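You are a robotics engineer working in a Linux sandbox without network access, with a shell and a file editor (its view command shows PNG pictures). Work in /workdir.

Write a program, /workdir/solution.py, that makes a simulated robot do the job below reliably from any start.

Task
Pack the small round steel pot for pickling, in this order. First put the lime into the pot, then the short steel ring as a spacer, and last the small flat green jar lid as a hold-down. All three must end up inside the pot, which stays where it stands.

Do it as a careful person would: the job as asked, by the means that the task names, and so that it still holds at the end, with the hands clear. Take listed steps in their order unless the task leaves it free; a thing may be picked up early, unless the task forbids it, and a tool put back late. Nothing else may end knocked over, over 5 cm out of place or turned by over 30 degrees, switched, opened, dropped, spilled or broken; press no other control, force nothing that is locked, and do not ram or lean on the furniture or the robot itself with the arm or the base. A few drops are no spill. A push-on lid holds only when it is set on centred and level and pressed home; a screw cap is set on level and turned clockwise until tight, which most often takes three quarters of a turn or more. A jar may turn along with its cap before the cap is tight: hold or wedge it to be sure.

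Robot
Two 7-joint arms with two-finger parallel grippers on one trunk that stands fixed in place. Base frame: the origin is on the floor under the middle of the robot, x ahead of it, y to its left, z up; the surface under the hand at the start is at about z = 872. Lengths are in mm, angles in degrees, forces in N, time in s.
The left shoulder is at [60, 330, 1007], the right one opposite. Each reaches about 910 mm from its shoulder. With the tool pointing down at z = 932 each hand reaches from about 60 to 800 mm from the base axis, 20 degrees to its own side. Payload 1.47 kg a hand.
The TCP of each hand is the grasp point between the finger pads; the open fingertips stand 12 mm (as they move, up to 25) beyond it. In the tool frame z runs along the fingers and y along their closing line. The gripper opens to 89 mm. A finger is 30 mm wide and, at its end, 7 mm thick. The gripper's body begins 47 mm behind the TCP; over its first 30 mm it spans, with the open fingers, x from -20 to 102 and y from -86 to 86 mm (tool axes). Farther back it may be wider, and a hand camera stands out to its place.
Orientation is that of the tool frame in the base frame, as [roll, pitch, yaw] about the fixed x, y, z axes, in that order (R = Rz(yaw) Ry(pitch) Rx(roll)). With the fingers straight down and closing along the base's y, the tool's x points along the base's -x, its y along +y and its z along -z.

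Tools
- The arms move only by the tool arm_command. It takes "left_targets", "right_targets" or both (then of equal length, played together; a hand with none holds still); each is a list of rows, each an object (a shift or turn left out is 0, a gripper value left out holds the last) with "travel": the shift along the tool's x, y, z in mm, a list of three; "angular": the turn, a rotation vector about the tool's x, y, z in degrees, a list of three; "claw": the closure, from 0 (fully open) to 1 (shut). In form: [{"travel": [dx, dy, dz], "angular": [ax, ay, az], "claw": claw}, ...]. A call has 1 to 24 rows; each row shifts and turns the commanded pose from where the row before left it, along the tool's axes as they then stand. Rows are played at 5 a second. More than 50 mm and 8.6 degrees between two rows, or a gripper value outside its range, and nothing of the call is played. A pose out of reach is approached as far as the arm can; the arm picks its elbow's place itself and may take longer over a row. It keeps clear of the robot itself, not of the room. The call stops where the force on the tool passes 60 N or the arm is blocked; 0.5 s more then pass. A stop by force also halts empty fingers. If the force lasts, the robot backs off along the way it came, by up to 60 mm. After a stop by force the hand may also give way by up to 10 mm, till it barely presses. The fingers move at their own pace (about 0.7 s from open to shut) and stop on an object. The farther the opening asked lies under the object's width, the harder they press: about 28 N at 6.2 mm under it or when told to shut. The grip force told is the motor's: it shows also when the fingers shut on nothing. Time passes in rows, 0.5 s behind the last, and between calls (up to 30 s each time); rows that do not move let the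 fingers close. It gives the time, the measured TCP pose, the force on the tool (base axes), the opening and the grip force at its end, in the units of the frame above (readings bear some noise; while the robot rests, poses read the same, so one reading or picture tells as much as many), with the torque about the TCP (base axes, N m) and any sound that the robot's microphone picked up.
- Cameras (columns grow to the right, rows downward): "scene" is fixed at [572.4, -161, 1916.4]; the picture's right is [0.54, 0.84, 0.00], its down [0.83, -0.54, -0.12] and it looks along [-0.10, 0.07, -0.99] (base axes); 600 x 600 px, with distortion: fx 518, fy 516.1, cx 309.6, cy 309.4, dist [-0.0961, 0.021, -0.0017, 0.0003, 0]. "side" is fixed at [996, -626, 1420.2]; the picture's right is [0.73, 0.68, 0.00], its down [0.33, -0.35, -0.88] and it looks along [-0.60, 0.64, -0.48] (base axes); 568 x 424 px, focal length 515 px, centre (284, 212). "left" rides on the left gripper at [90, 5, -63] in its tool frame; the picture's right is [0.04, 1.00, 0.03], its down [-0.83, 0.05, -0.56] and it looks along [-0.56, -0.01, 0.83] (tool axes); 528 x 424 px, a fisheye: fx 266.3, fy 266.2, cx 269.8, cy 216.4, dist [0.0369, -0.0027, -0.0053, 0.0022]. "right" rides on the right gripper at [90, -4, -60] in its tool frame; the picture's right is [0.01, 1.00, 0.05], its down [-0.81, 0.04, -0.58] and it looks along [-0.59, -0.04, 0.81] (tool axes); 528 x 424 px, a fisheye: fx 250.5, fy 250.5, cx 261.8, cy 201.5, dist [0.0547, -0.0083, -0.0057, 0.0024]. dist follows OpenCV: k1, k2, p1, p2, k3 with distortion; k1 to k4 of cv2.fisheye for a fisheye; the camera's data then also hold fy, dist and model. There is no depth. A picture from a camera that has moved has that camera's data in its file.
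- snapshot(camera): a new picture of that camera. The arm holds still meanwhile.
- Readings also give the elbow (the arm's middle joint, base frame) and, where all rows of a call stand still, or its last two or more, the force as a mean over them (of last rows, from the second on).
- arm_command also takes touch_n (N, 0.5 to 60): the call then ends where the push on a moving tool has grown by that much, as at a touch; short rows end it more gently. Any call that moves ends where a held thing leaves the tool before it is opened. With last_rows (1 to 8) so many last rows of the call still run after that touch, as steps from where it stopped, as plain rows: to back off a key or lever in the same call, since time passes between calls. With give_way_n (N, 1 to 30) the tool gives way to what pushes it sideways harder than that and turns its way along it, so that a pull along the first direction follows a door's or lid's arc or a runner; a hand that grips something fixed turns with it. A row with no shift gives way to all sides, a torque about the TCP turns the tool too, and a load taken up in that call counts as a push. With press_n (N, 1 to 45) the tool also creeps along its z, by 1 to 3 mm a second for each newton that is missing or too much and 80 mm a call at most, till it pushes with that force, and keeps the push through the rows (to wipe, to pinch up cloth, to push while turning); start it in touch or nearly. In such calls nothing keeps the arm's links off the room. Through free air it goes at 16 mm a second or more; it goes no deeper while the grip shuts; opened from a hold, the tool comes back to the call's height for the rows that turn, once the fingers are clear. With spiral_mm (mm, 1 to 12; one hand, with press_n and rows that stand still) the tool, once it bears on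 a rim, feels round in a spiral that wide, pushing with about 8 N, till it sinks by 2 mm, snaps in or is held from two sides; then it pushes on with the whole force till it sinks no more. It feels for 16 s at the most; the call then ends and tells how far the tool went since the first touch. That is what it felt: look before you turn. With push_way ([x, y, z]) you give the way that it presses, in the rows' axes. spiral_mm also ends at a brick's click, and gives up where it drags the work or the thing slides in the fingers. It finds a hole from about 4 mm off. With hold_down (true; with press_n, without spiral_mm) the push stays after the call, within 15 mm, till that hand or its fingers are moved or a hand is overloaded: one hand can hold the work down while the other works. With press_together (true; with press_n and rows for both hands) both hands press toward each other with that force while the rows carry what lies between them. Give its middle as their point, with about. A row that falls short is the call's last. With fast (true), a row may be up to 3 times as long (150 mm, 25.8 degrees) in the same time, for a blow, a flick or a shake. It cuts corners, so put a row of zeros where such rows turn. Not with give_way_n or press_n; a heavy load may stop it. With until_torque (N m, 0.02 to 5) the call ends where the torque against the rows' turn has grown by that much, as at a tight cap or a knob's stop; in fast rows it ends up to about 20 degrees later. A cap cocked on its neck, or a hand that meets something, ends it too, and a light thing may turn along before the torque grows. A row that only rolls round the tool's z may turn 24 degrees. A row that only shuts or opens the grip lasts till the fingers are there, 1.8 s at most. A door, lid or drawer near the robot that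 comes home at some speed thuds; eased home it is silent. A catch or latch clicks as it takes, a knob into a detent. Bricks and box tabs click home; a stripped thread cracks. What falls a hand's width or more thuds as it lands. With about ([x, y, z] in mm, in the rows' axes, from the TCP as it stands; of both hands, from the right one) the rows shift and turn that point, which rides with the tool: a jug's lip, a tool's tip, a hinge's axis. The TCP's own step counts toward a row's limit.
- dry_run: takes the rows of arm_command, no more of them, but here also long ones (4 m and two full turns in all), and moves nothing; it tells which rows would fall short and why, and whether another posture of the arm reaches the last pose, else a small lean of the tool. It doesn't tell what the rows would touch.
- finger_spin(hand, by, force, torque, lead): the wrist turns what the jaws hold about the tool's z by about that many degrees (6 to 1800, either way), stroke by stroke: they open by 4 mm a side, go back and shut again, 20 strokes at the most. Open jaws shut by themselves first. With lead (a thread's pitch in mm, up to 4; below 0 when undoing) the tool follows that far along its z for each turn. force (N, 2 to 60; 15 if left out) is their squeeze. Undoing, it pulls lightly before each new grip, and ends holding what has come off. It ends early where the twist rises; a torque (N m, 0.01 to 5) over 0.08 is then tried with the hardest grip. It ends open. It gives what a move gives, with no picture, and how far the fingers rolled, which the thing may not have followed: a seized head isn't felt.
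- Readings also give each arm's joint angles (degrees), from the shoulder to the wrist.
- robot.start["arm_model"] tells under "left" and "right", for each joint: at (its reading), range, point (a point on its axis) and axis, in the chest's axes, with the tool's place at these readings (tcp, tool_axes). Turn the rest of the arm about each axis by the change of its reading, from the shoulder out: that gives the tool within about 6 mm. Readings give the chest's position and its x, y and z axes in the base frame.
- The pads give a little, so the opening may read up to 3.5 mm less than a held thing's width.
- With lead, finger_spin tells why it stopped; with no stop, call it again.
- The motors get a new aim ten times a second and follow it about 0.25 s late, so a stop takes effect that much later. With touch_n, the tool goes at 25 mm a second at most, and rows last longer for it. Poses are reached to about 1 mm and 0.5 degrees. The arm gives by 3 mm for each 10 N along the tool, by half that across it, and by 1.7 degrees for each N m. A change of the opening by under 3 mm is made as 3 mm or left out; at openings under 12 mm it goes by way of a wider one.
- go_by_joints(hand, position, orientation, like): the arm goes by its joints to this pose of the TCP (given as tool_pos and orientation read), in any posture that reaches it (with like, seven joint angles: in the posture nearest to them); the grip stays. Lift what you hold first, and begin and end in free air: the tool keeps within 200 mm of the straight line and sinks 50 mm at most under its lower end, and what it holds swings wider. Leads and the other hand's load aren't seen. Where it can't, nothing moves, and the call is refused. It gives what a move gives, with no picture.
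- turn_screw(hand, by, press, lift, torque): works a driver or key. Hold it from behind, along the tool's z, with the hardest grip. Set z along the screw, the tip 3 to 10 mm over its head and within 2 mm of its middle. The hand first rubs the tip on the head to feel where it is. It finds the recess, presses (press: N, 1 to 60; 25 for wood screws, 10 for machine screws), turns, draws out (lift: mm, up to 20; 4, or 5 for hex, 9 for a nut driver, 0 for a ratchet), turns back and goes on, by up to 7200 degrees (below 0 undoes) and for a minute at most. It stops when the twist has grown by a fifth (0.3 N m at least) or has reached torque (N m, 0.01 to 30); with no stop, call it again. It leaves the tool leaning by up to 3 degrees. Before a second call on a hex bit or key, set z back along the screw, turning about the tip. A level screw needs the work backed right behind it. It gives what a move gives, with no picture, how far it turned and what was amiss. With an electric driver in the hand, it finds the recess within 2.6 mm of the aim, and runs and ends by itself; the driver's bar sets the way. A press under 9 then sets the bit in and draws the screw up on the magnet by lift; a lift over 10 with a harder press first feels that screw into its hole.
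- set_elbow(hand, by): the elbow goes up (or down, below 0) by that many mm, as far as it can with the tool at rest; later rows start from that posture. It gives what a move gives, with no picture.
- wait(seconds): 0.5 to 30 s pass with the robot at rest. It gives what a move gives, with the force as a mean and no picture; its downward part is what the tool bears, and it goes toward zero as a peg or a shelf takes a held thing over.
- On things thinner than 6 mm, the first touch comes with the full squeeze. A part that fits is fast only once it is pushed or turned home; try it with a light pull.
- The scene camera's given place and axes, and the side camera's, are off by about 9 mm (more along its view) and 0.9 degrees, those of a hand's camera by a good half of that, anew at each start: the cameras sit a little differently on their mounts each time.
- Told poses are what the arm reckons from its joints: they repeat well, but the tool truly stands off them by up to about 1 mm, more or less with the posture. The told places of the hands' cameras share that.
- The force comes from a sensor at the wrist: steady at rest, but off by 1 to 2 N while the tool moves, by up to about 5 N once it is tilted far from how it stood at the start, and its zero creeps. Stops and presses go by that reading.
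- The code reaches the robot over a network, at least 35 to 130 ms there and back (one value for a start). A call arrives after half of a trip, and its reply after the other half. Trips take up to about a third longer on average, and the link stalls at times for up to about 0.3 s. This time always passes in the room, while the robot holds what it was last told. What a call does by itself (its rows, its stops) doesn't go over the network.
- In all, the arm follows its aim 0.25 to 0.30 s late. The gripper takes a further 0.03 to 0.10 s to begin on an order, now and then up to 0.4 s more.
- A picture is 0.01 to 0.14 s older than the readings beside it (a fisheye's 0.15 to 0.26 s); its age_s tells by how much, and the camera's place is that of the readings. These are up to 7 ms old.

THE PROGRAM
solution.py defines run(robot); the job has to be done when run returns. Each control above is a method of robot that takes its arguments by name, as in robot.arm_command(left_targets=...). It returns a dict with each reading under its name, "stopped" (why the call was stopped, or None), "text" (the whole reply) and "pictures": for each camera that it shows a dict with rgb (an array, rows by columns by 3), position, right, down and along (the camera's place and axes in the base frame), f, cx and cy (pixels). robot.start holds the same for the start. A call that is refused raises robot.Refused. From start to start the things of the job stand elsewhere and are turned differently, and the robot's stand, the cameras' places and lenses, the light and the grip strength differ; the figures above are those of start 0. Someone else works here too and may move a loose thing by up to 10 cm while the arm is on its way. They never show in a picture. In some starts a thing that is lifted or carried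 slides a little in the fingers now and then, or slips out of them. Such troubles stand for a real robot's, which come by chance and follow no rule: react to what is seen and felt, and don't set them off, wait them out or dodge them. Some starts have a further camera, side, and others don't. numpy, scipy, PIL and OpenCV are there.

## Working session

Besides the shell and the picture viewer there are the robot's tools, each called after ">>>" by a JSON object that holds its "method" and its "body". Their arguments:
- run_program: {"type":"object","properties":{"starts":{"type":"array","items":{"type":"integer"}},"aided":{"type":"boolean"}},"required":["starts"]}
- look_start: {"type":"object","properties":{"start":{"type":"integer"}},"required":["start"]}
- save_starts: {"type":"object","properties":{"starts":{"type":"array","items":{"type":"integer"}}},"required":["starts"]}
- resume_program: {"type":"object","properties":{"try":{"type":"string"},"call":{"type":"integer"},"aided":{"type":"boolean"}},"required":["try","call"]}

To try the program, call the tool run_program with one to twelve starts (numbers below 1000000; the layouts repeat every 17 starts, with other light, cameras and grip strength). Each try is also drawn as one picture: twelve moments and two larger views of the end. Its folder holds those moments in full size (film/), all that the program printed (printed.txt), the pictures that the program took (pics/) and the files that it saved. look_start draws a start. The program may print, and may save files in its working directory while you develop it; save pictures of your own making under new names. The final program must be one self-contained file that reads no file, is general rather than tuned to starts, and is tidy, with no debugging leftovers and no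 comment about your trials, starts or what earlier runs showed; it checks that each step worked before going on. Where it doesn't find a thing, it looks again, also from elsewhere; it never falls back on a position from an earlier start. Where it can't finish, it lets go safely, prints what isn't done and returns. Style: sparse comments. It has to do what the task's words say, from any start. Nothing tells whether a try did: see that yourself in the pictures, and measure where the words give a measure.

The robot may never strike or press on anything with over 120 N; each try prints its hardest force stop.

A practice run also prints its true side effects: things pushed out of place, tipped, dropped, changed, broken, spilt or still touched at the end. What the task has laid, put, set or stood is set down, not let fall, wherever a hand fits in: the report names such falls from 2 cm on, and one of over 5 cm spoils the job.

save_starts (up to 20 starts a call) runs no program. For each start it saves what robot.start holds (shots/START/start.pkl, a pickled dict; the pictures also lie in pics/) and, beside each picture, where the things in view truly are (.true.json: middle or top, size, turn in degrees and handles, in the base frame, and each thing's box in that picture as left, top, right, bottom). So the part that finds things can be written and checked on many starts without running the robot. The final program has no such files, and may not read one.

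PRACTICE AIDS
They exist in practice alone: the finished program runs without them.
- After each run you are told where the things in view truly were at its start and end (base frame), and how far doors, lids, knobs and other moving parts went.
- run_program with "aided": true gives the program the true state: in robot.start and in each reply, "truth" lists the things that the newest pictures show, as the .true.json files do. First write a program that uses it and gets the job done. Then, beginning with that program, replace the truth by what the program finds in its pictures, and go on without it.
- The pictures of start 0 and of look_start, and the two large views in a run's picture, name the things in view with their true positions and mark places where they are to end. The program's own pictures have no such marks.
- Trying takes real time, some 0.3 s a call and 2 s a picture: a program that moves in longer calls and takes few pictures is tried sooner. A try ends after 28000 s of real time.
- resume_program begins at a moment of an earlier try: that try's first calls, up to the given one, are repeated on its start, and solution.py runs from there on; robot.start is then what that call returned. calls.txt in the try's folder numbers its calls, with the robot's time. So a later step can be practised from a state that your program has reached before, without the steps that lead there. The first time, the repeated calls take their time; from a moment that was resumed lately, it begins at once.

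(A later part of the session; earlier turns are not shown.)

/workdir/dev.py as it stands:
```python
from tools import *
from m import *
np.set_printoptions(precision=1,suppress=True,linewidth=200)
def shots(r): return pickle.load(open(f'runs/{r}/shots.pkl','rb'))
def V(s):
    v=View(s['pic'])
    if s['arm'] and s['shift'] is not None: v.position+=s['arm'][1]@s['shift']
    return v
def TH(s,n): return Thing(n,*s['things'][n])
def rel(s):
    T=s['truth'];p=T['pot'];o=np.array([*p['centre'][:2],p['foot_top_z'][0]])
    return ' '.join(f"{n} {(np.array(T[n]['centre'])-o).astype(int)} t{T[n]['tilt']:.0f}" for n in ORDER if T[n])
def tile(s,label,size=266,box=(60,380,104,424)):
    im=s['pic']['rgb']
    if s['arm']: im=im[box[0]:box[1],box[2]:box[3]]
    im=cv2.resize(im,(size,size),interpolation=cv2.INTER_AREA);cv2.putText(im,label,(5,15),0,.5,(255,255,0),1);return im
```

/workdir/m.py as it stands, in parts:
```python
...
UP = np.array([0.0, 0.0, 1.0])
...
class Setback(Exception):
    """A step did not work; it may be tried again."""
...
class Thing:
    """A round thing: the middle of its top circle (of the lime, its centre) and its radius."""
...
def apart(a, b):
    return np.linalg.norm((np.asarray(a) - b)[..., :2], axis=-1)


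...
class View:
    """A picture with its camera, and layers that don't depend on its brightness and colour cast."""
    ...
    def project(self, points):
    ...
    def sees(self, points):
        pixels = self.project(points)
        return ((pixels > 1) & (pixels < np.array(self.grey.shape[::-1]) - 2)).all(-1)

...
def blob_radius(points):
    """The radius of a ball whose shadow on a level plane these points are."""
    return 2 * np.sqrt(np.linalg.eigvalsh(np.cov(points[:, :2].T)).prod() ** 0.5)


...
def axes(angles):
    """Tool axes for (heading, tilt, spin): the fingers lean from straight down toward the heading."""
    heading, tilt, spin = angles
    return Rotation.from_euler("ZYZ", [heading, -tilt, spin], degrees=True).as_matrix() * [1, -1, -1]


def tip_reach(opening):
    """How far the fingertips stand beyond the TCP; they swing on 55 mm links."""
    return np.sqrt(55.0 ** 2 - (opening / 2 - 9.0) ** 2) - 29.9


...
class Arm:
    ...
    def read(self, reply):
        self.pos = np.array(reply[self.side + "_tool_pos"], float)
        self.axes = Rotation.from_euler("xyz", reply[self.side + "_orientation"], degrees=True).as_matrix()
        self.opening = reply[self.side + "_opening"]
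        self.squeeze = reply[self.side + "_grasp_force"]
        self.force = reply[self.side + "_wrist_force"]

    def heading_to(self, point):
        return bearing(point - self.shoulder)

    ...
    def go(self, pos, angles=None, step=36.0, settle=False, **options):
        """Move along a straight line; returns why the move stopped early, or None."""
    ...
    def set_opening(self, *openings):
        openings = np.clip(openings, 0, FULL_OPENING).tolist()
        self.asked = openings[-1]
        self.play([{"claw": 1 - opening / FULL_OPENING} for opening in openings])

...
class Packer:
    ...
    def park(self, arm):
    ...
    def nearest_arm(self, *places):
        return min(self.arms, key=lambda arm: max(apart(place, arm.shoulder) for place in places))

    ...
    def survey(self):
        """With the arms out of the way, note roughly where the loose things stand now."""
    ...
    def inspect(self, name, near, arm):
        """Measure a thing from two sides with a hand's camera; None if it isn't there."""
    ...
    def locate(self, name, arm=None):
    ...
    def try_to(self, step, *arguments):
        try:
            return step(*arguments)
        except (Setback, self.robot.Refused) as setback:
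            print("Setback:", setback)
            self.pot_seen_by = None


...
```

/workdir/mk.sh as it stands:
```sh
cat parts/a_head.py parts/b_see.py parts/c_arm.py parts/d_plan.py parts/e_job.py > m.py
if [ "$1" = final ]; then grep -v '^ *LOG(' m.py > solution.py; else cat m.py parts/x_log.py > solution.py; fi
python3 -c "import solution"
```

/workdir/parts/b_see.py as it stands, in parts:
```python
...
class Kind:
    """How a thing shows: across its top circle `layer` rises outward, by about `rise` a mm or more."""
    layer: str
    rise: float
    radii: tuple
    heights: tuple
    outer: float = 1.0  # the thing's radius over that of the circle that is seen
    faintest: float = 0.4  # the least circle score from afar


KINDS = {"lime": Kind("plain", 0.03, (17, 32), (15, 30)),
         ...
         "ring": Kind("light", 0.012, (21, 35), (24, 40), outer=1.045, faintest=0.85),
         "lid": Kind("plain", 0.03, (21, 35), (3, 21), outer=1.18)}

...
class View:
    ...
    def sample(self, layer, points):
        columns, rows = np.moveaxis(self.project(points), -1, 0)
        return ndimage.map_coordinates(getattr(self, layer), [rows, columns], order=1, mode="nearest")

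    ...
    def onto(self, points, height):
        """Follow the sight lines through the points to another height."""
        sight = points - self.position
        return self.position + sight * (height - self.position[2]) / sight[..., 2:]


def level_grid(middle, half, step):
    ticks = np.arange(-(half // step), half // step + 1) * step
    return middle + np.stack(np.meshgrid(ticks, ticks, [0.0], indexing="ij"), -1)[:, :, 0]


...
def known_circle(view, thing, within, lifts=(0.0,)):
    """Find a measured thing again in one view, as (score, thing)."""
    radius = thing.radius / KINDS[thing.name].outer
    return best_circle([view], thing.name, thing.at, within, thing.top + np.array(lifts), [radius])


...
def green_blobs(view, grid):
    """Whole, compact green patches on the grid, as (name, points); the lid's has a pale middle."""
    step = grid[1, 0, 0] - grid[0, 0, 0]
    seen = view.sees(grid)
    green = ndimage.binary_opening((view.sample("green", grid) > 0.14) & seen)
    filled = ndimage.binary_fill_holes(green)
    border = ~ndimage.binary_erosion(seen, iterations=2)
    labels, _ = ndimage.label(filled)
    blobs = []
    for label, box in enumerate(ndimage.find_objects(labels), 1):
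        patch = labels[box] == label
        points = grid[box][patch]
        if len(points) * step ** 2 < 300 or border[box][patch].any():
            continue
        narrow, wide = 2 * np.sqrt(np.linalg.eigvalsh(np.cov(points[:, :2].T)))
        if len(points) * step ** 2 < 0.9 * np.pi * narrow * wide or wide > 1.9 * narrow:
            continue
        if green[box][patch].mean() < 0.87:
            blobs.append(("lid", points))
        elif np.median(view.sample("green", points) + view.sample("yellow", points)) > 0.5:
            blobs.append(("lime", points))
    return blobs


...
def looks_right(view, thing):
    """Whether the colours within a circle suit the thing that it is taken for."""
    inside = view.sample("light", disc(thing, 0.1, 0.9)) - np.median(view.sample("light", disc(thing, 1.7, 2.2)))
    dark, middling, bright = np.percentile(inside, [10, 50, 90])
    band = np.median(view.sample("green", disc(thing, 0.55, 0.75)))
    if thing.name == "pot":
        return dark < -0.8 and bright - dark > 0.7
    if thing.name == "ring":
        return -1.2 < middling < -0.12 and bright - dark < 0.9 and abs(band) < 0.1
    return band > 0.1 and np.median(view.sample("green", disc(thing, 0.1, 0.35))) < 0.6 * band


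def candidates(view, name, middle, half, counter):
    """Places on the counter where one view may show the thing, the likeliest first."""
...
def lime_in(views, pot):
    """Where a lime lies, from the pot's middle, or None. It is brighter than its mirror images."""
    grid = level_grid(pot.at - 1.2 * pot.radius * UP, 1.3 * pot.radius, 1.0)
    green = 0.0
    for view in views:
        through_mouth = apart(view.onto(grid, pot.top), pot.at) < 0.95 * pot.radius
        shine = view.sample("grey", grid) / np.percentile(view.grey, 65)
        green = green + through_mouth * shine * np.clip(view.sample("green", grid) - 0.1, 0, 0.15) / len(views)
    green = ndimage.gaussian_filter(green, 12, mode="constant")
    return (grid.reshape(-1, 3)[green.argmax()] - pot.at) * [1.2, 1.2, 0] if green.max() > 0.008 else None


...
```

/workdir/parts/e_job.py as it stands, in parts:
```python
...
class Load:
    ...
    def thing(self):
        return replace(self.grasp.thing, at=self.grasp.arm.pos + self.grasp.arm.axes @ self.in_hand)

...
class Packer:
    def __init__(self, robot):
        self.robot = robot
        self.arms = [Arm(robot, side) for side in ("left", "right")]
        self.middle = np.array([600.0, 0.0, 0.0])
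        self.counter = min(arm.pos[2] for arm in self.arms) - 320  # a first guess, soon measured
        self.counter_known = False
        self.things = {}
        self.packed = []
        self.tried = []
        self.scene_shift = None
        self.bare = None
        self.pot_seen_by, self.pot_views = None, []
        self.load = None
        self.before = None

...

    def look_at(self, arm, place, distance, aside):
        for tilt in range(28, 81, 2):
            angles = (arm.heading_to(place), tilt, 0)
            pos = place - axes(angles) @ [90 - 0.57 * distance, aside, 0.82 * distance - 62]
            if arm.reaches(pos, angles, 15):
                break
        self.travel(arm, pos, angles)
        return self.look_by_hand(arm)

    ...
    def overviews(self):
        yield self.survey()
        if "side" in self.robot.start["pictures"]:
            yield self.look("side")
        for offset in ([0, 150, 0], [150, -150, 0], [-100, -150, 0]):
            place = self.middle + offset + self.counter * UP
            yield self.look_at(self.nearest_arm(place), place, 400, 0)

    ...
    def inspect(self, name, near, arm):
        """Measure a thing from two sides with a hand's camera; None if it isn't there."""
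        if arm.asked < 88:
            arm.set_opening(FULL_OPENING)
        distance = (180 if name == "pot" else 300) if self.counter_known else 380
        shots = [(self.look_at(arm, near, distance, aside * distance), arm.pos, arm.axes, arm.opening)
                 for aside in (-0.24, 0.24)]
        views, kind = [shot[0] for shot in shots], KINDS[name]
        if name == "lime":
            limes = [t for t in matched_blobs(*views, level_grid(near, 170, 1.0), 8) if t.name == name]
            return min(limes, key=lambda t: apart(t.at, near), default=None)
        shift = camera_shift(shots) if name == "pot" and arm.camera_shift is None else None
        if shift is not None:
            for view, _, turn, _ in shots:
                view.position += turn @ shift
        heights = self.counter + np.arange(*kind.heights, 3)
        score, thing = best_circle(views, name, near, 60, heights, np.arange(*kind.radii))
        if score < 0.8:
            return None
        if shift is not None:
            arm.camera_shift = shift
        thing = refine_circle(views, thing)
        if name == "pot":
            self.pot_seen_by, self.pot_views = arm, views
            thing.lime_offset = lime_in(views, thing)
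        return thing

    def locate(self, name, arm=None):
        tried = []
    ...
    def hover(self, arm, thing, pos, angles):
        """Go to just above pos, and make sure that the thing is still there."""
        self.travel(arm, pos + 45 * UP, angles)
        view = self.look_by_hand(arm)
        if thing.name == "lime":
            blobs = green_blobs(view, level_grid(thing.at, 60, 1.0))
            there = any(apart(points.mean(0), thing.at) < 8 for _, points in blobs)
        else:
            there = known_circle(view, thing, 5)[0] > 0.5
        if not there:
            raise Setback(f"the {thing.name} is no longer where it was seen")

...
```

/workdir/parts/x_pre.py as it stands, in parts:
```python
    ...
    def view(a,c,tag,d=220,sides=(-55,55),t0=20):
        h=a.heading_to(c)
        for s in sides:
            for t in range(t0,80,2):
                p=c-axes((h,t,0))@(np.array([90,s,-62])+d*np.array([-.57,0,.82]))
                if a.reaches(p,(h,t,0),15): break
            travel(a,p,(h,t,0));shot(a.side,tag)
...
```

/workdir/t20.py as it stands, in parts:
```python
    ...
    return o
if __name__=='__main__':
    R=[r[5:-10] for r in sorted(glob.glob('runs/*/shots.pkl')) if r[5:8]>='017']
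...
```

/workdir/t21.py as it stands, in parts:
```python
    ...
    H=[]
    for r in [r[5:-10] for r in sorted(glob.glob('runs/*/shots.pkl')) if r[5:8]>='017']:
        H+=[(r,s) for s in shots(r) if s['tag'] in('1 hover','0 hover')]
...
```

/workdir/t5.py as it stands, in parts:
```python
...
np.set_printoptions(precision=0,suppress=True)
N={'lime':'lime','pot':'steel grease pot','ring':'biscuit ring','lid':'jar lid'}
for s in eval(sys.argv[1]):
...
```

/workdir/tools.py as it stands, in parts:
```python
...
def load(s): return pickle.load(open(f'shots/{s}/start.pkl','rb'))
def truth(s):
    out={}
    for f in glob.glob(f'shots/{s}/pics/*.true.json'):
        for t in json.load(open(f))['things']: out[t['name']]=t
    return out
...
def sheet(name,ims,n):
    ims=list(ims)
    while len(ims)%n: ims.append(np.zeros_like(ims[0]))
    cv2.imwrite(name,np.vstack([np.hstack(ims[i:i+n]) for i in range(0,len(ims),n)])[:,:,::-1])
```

```bash
cd /workdir && python3 - <<'E'
p='parts/b_see.py';s=open(p).read()
s=s.replace("""    faintest: float = 0.4  # the least circle score from afar
""","""    faintest: float = 0.4  # the least circle score from afar
    sure: float = 0.7  # the least circle score from close by
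""")
s=s.replace("""Kind("plain", 0.03, (21, 35), (3, 21), outer=1.18)""","""Kind("plain", 0.02, (21, 35), (3, 21), outer=1.18, sure=0.55)""")
s=s.replace("return band > 0.1 and np.median","return band > 0.06 and np.median")
open(p,'w').write(s)
p='parts/e_job.py';s=open(p).read()
s=s.replace("if score < 0.8:","if score < kind.sure:")
s=s.replace("there = known_circle(view, thing, 5)[0] > 0.5","there = known_circle(view, thing, 5)[0] > 0.35")
s=s.replace("apart(points.mean(0), thing.at) < 8 for","apart(points.mean(0), thing.at) < 10 for")
s=s.replace("""    def look_at(self, arm, place, distance, aside):
        for tilt in range(28, 81, 2):""","""    def look_at(self, arm, place, distance, aside=0, least_tilt=28):
        for tilt in range(least_tilt, 81, 2):""")
s=s.replace("place, 400, 0)","place, 400)")
s=s.replace("""        shots = [(self.look_at(arm, near, distance, aside * distance), arm.pos""","""        tilt = (28, 50, 10)[self.overlooked.count(name) % 3]
        shots = [(self.look_at(arm, near, distance, aside * distance, tilt), arm.pos""")
s=s.replace("""                return thing
        raise Setback(f"the {name} was not found")""","""                return thing
        self.overlooked.append(name)
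        raise Setback(f"the {name} was not found")""")
s=s.replace("""        self.tried = []
        self.scene_shift""","""        self.tried = []
        self.overlooked = []
        self.scene_shift""")
open(p,'w').write(s)
E
sh mk.sh; cat > t22.py <<'E'
from dev import *
from multiprocessing import Pool
N={'lime':'lime','pot':'steel grease pot','ring':'biscuit ring','lid':'jar lid'}
import glob,re
def one(r):
    S=shots(r);n=int(r[9:]);T=truth(n%17);o=[];s=S[0];v=V(s);mid=np.array([600,0,0.])
    c=T[N['pot']]['foot_top_z'][0]
    for k in N:
        C=candidates(v,k,mid,550,c);d=[apart(t.at,T[N[k]]['centre'])<45 for t in C]
        o.append((k,d.index(True) if any(d) else -1,len(C)))
    L=[]
    for s in S[:9]:
        if s['tag'] in('0 inspect lime','0 survey'):
            v=V(s);b=[p for k,p in green_blobs(v,level_grid(np.array(T['lime']['centre']),100,1.)) if k=='lime']
            L.append(np.median(v.sample('green',b[0])+v.sample('yellow',b[0])) if b else 0)
    return r,o,min(L)
if __name__=='__main__':
    R={r[14:-10]:r[5:-10] for r in sorted(glob.glob('runs/*/shots.pkl')) if r[5:8]>='017'}
    A=Pool().map(one,R.values());print(len(A))
    for r,o,l in A:
        if any(x[1]!=0 for x in o) or l<.62: print(r,o,round(l,2))
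    print(np.sum([[x[2] for x in o] for _,o,_ in A],0))
E
python3 t22.py
```

```text
39
017_start104 [('lime', 0, 1), ('pot', 1, 4), ('ring', 0, 2), ('lid', 0, 1)] 0.62
017_start105 [('lime', 0, 1), ('pot', 0, 1), ('ring', 0, 2), ('lid', 0, 1)] 0.58
017_start106 [('lime', 0, 1), ('pot', 1, 2), ('ring', 0, 2), ('lid', 0, 1)] 0.83
027_start1 [('lime', 0, 1), ('pot', 0, 2), ('ring', 0, 1), ('lid', 0, 1)] 0.62
028_start135 [('lime', 0, 1), ('pot', 0, 2), ('ring', 0, 2), ('lid', 0, 1)] 0.55
029_start137 [('lime', 0, 1), ('pot', 0, 1), ('ring', 0, 2), ('lid', 0, 1)] 0.6
030_start131 [('lime', 0, 1), ('pot', 1, 2), ('ring', 0, 2), ('lid', 0, 1)] 0.5
[39 63 63 39]
```

```bash
cd /workdir && cat > t23.py <<'E'
from dev import *
from multiprocessing import Pool
import glob
def blobs(view, grid):
    step = grid[1, 0, 0] - grid[0, 0, 0];seen = view.sees(grid)
    green = ndimage.binary_opening((view.sample("green", grid) > 0.14) & seen)
    filled = ndimage.binary_fill_holes(green);border = ~ndimage.binary_erosion(seen, iterations=2);labels, _ = ndimage.label(filled)
    for label, box in enumerate(ndimage.find_objects(labels), 1):
        patch = labels[box] == label;points = grid[box][patch]
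        if len(points) * step ** 2 < 300 or border[box][patch].any(): continue
        narrow, wide = 2 * np.sqrt(np.linalg.eigvalsh(np.cov(points[:, :2].T)))
        if len(points) * step ** 2 < 0.9 * np.pi * narrow * wide or wide > 1.9 * narrow or not 14<blob_radius(points)<42: continue
        g=view.sample("green", points)
        yield points.mean(0),green[box][patch].mean(),np.median(g + view.sample("yellow", points)),np.median(g)
def one(r):
    if isinstance(r,int): T=truth(r);vs=[View(load(r)['pictures']['scene'])]
    else: T=truth(int(r[9:])%17);vs=[V(s) for s in shots(r)[:9] if s['tag'] in('0 inspect lime','0 survey')]
    o=[]
    for v in vs:
        for c,*x in blobs(v,level_grid(np.array([600,0,T['lime']['centre'][2]]),550,2.)):
            o.append(('lime' if apart(c,T['lime']['centre'])<50 else 'lid' if apart(c,T['jar lid']['centre'])<50 else 'other',x))
    return o
if __name__=='__main__':
    R={r[14:-10]:r[5:-10] for r in sorted(glob.glob('runs/*/shots.pkl')) if r[5:8]>='017'}
    A=sum(Pool().map(one,[*R.values(),*range(60)]),[]);np.set_printoptions(precision=2)
    for k in('lime','lid','other'):
        X=np.array([x for n,x in A if n==k]);print(k,len(X));len(X) and print(np.percentile(X,[0,2,50,98,100],axis=0).T)
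E
python3 t23.py
```

```text
lime 319
[[1.   1.   1.   1.   1.  ]
 [0.5  0.56 0.79 1.11 1.13]
 [0.31 0.33 0.44 0.55 0.59]]
lid 246
[[0.48 0.5  0.66 0.75 0.76]
 [0.07 0.1  0.26 0.48 0.55]
 [0.13 0.14 0.22 0.34 0.38]]
other 44
[[ 0.9   0.91  1.    1.    1.  ]
 [-0.03 -0.02  0.03  0.48  0.6 ]
 [ 0.16  0.16  0.19  0.23  0.24]]
```

```bash
cd /workdir && sed -i 's/view.sample("yellow", points)) > 0.5:/view.sample("yellow", points)) > 0.35:/' parts/b_see.py && sh mk.sh && cat > t24.py <<'E'
from dev import *
import glob
def val(views, pot):
    grid = level_grid(pot.at - 1.2 * pot.radius * UP, 1.3 * pot.radius, 1.0);green = 0.0
    for view in views:
        through_mouth = apart(view.onto(grid, pot.top), pot.at) < 0.95 * pot.radius
        shine = view.sample("grey", grid) / np.percentile(view.grey, 65)
        green = green + through_mouth * shine * np.clip(view.sample("green", grid) - 0.1, 0, 0.15) / len(views)
    return ndimage.gaussian_filter(green, 12, mode="constant").max()
on=[];off=[]
for r in {r[14:-10]:r[5:-10] for r in sorted(glob.glob('runs/*/shots.pkl')) if r[5:8]>='017'}.values():
    S=shots(r);I=[i for i,s in enumerate(S) if s['tag']=='0 inspect pot']
    off.append(val([V(S[i]) for i in I[:2]],TH(S[I[1]+1],'pot')));on.append(val([V(S[i]) for i in I[-2:]],TH(S[I[-1]+1],'pot')))
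np.set_printoptions(precision=4);print(np.sort(on)[:6],np.sort(off)[-6:])
E
python3 t24.py; cat runs/*/log.txt | grep changed | awk '{print $3}' | sort | head -12 | tr '\n' ' '; cat runs/*/log.txt | grep "held lid" | awk '{print $4}' | sort | head -6| tr '\n' ' '; echo; cat runs/*/log.txt | grep -E "^[0-9]+ touch" | awk '{print $3}' | sort -n | sed -n '1,4p;$p' | tr '\n' ' ';cat runs/*/log.txt | grep -E "^[0-9]+ touch" | awk '{print $3}' | sort -n | tail -5 | tr '\n' ' '; echo; grep -n -B4 -A9 " 60.0 20.2" runs/030_start123/arm.txt | cut -c1-30,75-190 | head -16
```

```text
[0.0258 0.0262 0.0274 0.0278 0.0287 0.0289] [0.     0.     0.0001 0.0004 0.0007 0.0056]
0.01 0.21 0.24 0.24 0.29 0.29 0.29 0.31 0.32 0.32 0.32 0.33 0.93 0.94 0.94 0.95 0.95 0.95 
-5.4 -3.7 -3.2 -2.8 11.6 10.9 11.0 11.4 11.5 11.6 
76-186 r [ 596 -137  893] e [  76.8 0.0 
77-187 r [ 596 -137  893] e [  64.8 0.0 
78-188 r [ 596 -137  893] e [  62.0 0.0 
79-190 r [ 596 -137  893] e [  60.0 1.7 
80:191 r [ 596 -137  893] e [  60.0 20.2 
81:192 r [ 596 -137  893] e [  60.0 20.2 
82-194 r [ 596 -136  933] e [  60.0 19.7 
83-196 r [ 596 -137 1025] e [  59.6 19.7 
84-197 r [ 551 -182 1024] e [  52.8 0.0 row 5 (right hand): the held thing left the tool; the commanded pose 
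85-198 r [ 551 -183 1025] e [  50.0 0.0 
86-199 r [ 551 -183 1025] e [  46.8 0.0 
87-200 r [ 551 -183 1025] e [  44.0 0.0 
88-202 r [ 551 -183 1025] e [  40.8 0.1 
89-203 r [ 551 -183 1025] e [  88.8 0.1 
90-206 r [ 521 -282 1036] e [  88.8 0.0 
```

```bash
cd /workdir && cat > parts/x_drop.py <<'E'

_put=Packer.put_in;DROPPED=set()
def put_in(self,grasp):
    n=grasp.thing.name;arm=grasp.arm
    if n in DROP and n not in DROPPED:
        DROPPED.add(n);out=arm.heading_to(arm.pos);p=self.load.taken_at
        arm.go(p+150*UP,(out,grasp.angles[1],0));q=p+np.array(DROP[n][2])
        arm.go(q+150*UP,(out,50,0));arm.go(q+DROP[n][1]*UP,(out,DROP[n][0],0))
        arm.set_opening(arm.opening+25);self.robot.wait(seconds=1)
        arm.go(q+200*UP,(out,80,0));arm.go(p+200*UP,(out,10,0));arm.set_opening(88);self.load=None
        raise Setback('dropped')
    _put(self,grasp)
Packer.put_in=put_in
def pack(self, name):
    for _ in range(3):
        self.try_to(self.attempt, name);self.try_to(self.recover)
        if self.try_to(self.went_in, name):
            self.packed.append(name);del self.things[name];return True
    return False
Packer.pack=pack
E
(cat m.py parts/x_log.py parts/x_drop.py; echo "DROP={'lid':(125,240,(60,-200,0))}") > solution.py
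```

```text
(no output)
```

>>> {"method": "run_program", "body": {"starts": [140], "aided": true}}

```text
start 140: the program ran to its end; ended at 258 s after 152 calls; force stops 0; side effects: none; picture: runs/031_start140/film.png
truly, at the start (base frame, mm): lime middle [470.0, -3.0, 891.0], turned 122.0 degrees; steel grease pot middle [543.0, -235.0, 912.0], turned -40.0 degrees; biscuit ring middle [545.0, -115.0, 885.0], turned 52.0 degrees; jar lid middle [696.0, -146.0, 876.0], turned 87.0 degrees; soap pump middle [498.0, 324.0, 1027.0], slid to -0.0 (shut 0.0, open 15.0); hand soap dispenser middle [496.0, 334.0, 935.0], turned 30.0 degrees
truly, at the end (base frame, mm): lime middle [538.0, -240.0, 895.0], turned 123.0 degrees; steel grease pot middle [542.0, -235.0, 912.0], turned -41.0 degrees; biscuit ring middle [535.0, -238.0, 905.0], turned 20.0 degrees; jar lid middle [536.0, -219.0, 920.0], turned 103.0 degrees; soap pump middle [498.0, 324.0, 1027.0], slid to -0.0 (shut 0.0, open 15.0); waffle maker plug middle [382.0, 622.0, 951.0], turned 85.0 degrees; hand soap dispenser middle [496.0, 334.0, 935.0], turned 30.0 degrees; waffle maker cord middle [454.0, 592.0, 882.0]; waffle maker lid middle [628.0, 494.0, 957.0], turned to -0.0 degrees (shut 0.0, open 100.0)
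truly, parts that move: soap pump slides from 0 (shut) to 15 (open) mm: -0 at the start, -0 to -0 on the way, -0 at the end; waffle maker lid turns from 0 (shut) to 100 (open) degrees: -0 at the start, -0 to -0 on the way, -0 at the end; disposal button slides from 0 (shut) to 5 (open) mm: -0 at the start, -0 to -0 on the way, -0 at the end; salad spinner crank turns from 0 (shut) to 360 (open) degrees: 0 at the start, 0 to 0 on the way, 0 at the end; salad spinner basket turns from 0 (shut) to 360 (open) degrees: -0 at the start, -0 to -0 on the way, -0 at the end; kitchen tap spout turns from -75 (shut) to 12 (open) degrees: 0 at the start, 0 to 0 on the way, 0 at the end
Setback: dropped
```

```bash
cd /workdir && grep -n -A12 -m1 -E " 6[01]\.[0-9] (1[0-9]|2[0-9])\." runs/031_start140/arm.txt | cut -c1-170; python3 -c "
from dev import *
print([(i,s['truth']['lid']['tilt'],s['truth']['lid']['centre']) for i,s in enumerate(shots('031_start140')) if s['tag']=='2 inspect lid'])"; grep -n -E "snapshot" runs/031_start140/calls.txt | sed -n 27,31p
```

```text
70:168 r [ 695 -146  892] e [ 305 -315 1173] [ -3  47  32  66 -23  72  11] 60.4 17.8 
71-168 r [ 695 -146  892] e [ 305 -315 1173] [ -3  47  32  66 -23  72  11] 60.4 17.5 
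72-171 r [ 695 -147  931] e [ 300 -311 1182] [ -2  45  32  62 -22  77  10] 60.4 17.3 
73-173 r [ 696 -147 1042] e [ 313 -269 1151] [  8  52  28  29 -22 100   5] 60.4 16.7 
74-175 r [ 754 -346 1041] e [ 191 -416 1260] [-48  24  50 106   0   9 -25] 60.4 17.7 
75-178 r [ 756 -346 1132] e [ 288 -520 1016] [-49  85  76  92 -60 -55 -31] 60.4 17.1 
76-179 r [ 756 -346 1131] e [ 288 -520 1016] [-49  85  76  92 -60 -55 -31] 85.2 0.1 
77-183 r [ 755 -346 1092] e [ 199 -500 1208] [-63  43  71 116  -8 -26 -35] 85.2 0.1 
78-186 r [ 694 -145 1091] e [ 272 -306 1214] [ -1  37  34  51 -22  86   8] 85.2 0.0 
79-187 r [ 694 -145 1091] e [ 272 -306 1214] [ -1  37  34  51 -22  86   8] 88.4 0.1 
80-190 r [ 521 -283 1036] e [  -1 -278 1294] [-23 -24  25 136  22  39 -22] 88.4 0.0 
81-192 r [ 505 -198 1035] e [ -17 -264 1287] [-22 -27  36 136  23  39 -11] 88.4 0.0 
82-196 r [ 299 -420 1249] e [ -14 -253 1284] [-40 -31  10  96   5 114   0] 88.4 0.1 
[(25, 0, [696.0, -146.0, 876.0]), (26, 0, [696.0, -146.0, 876.0]), (32, 0, [679.0, -316.0, 876.0]), (33, 0, [679.0, -316.0, 876.0]), (35, 0, [679.0, -316.0, 876.0]), (36, 0, [679.0, -316.0, 876.0])]
86:86 150.2 s snapshot
90:90 158.5 s snapshot
98:98 168.6 s snapshot
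109:109 190.0 s snapshot
111:111 192.2 s snapshot
```

```bash
cd /workdir && cat > parts/x_flip.py <<'E'

def upset(robot,which):
    p=Packer(robot)
    for a in p.arms: p.park(a)
    def T(cam,n): return [t for t in robot.snapshot(camera=cam)['truth'] if t['name']==N[n]][0]
    for n,t0,t1,h,to in which:
        t=T('scene',n);c=t['foot_top_z'][0];th=Thing(n,np.array([*t['centre'][:2],t['foot_top_z'][1]]),t['size'][1]/2)
        arm=p.nearest_arm(th.at);out=arm.heading_to(th.at);arm.set_opening(88)
        pos=np.array([*th.at[:2],c+3])-axes((out,t0,0))@[15*(t0<0),0,tip_reach(2*th.radius)]
        arm.go(pos+170*UP,(out,0,0));arm.go(pos+30*UP,(out,t0,0));arm.go(pos,(out,t0,0),step=5);arm.set_opening(2*th.radius-4)
        arm.go(pos+170*UP,(out,20,0));q=np.array([*to,c+h]);out=arm.heading_to(q)
        arm.go(q+150*UP,(out,t1,0));print(arm.go(q,step=10,touch_n=8));arm.set_opening(88);robot.wait(seconds=1);arm.go(q+200*UP,(out,40,0));p.park(arm)
        t=T('scene',n);print(n,t['centre'],t['tilt'])
    robot.start.update({k:v for k,v in robot.wait(seconds=.5).items() if k.startswith(('left_','right_'))})
def _run(robot):
    upset(robot,[('ring',-20,62,55,(780,-330)),('lid',-25,75,90,(730,-480))])
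    p=Packer(robot);p.survey();p.locate('lime');p.survey();p.locate('pot');p.survey()
    for n in ('ring','lid'):
        c=np.array(TRUE[N[n]]['centre']);print(p.things.get(n),p.inspect(n,c,p.nearest_arm(c)))
E
cat m.py parts/x_log.py parts/x_flip.py > solution.py
```

```text
(no output)
```

>>> {"method": "run_program", "body": {"starts": [140], "aided": true}}

```text
start 140: the program ran to its end; ended at 105 s after 52 calls; force stops 0; side effects: none; picture: runs/032_start140/film.png
truly, at the start (base frame, mm): lime middle [470.0, -3.0, 891.0], turned 122.0 degrees; steel grease pot middle [543.0, -235.0, 912.0], turned -40.0 degrees; biscuit ring middle [545.0, -115.0, 885.0], turned 52.0 degrees; jar lid middle [696.0, -146.0, 876.0], turned 87.0 degrees; soap pump middle [498.0, 324.0, 1027.0], slid to -0.0 (shut 0.0, open 15.0); hand soap dispenser middle [496.0, 334.0, 935.0], turned 30.0 degrees
truly, at the end (base frame, mm): lime middle [470.0, -3.0, 891.0], turned 122.0 degrees; steel grease pot middle [543.0, -235.0, 912.0], turned -40.0 degrees; biscuit ring middle [712.0, -346.0, 898.0], turned 118.0 degrees; jar lid middle [819.0, -510.0, 876.0], turned 109.0 degrees; disposal button middle [728.0, -467.0, 879.0], slid to -0.0 (shut 0.0, open 5.0); soap pump middle [498.0, 324.0, 1027.0], slid to -0.0 (shut 0.0, open 15.0); waffle maker plug middle [382.0, 622.0, 951.0], turned 85.0 degrees; hand soap dispenser middle [496.0, 334.0, 935.0], turned 30.0 degrees; waffle maker cord middle [454.0, 592.0, 882.0]; tap lever middle [708.0, -814.0, 998.0], turned to -0.0 degrees (shut 0.0, open 48.0); waffle maker lid middle [628.0, 494.0, 957.0], turned to -0.0 degrees (shut 0.0, open 100.0); tap temperature dial middle [708.0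, -814.0, 938.0], turned to 0.0 degrees (shut 0.0, open 80.0); kitchen tap spout middle [645.0, -788.0, 1248.0], turned to 0.0 degrees (shut -75.0, open 12.0)
truly, parts that move: soap pump slides from 0 (shut) to 15 (open) mm: -0 at the start, -0 to -0 on the way, -0 at the end; waffle maker lid turns from 0 (shut) to 100 (open) degrees: -0 at the start, -0 to -0 on the way, -0 at the end; disposal button slides from 0 (shut) to 5 (open) mm: -0 at the start, -0 to -0 on the way, -0 at the end; salad spinner crank turns from 0 (shut) to 360 (open) degrees: 0 at the start, 0 to 0 on the way, 0 at the end; salad spinner basket turns from 0 (shut) to 360 (open) degrees: -0 at the start, -0 to -0 on the way, -0 at the end; kitchen tap spout turns from -75 (shut) to 12 (open) degrees: 0 at the start, 0 to 0 on the way, 0 at the end; tap lever turns from 0 (shut) to 48 (open) degrees: -0 at the start, -0 to -0 on the way, -0 at the end; tap temperature dial turns from 0 (shut) to 80 (open) degrees: 0 at the start, 0 to 0 on the way, 0 at the end
None
ring [712.0, -346.0, 898.0] 90
None
lid [819.0, -510.0, 876.0] 0
None None
Thing(name='lid', at=array([ 806. , -498. ,  896.5]), radius=np.float64(29.5), outline=None, lime_offset=None, margin=0.0) Thing(name='lid', at=array([ 818.1, -511.6,  882.3]), radius=np.float64(29.68183774625428), outline=None, lime_offset=None, margin=0.0)
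```

```bash
cd /workdir && python3 -c "
from dev import *
S=shots('032_start140')
ims=[tile(s,s['tag'],280,(110,290,172,352)) for s in S[-4:]]
v=V(S[-5]);x,y=v.project(np.array([712,-346,898.])).astype(int)
ims.append(cv2.resize(S[-5]['pic']['rgb'][y-70:y+70,x-70:x+70],(280,280)))
sheet('v/a.png',ims,5);print(S[-1]['truth']['lid'],S[-1]['truth']['ring'])"
```

```text
{'name': 'jar lid', 'centre': [819.0, -510.0, 876.0], 'size': [61.0, 61.0, 10.0], 'yaw': 109.0, 'tilt': 0, 'foot_top_z': [871.0, 881.0]} {'name': 'biscuit ring', 'centre': [712.0, -346.0, 898.0], 'size': [57.0, 54.0, 28.0], 'yaw': 118.0, 'tilt': 90, 'foot_top_z': [871.0, 925.0]}
```

View /workdir/v/a.png

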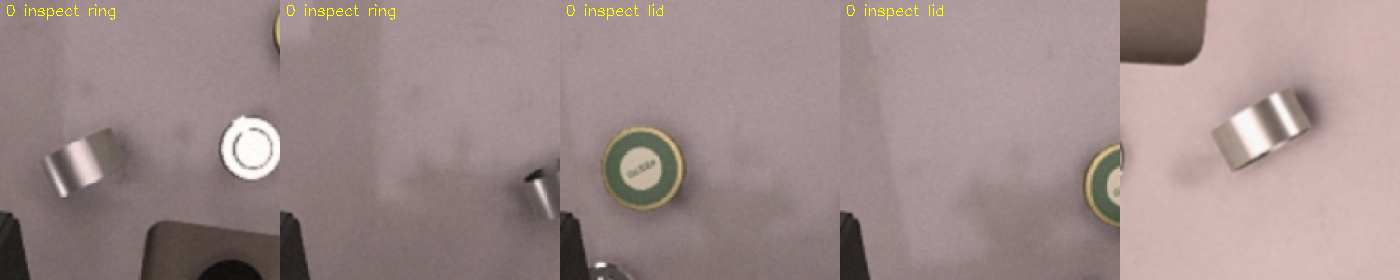

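```bash
cd /workdir && sed -i 's/if green.max() > 0.008 else/if green.max() > 0.011 else/' parts/b_see.py && sh mk.sh
```

```text
(no output)
```

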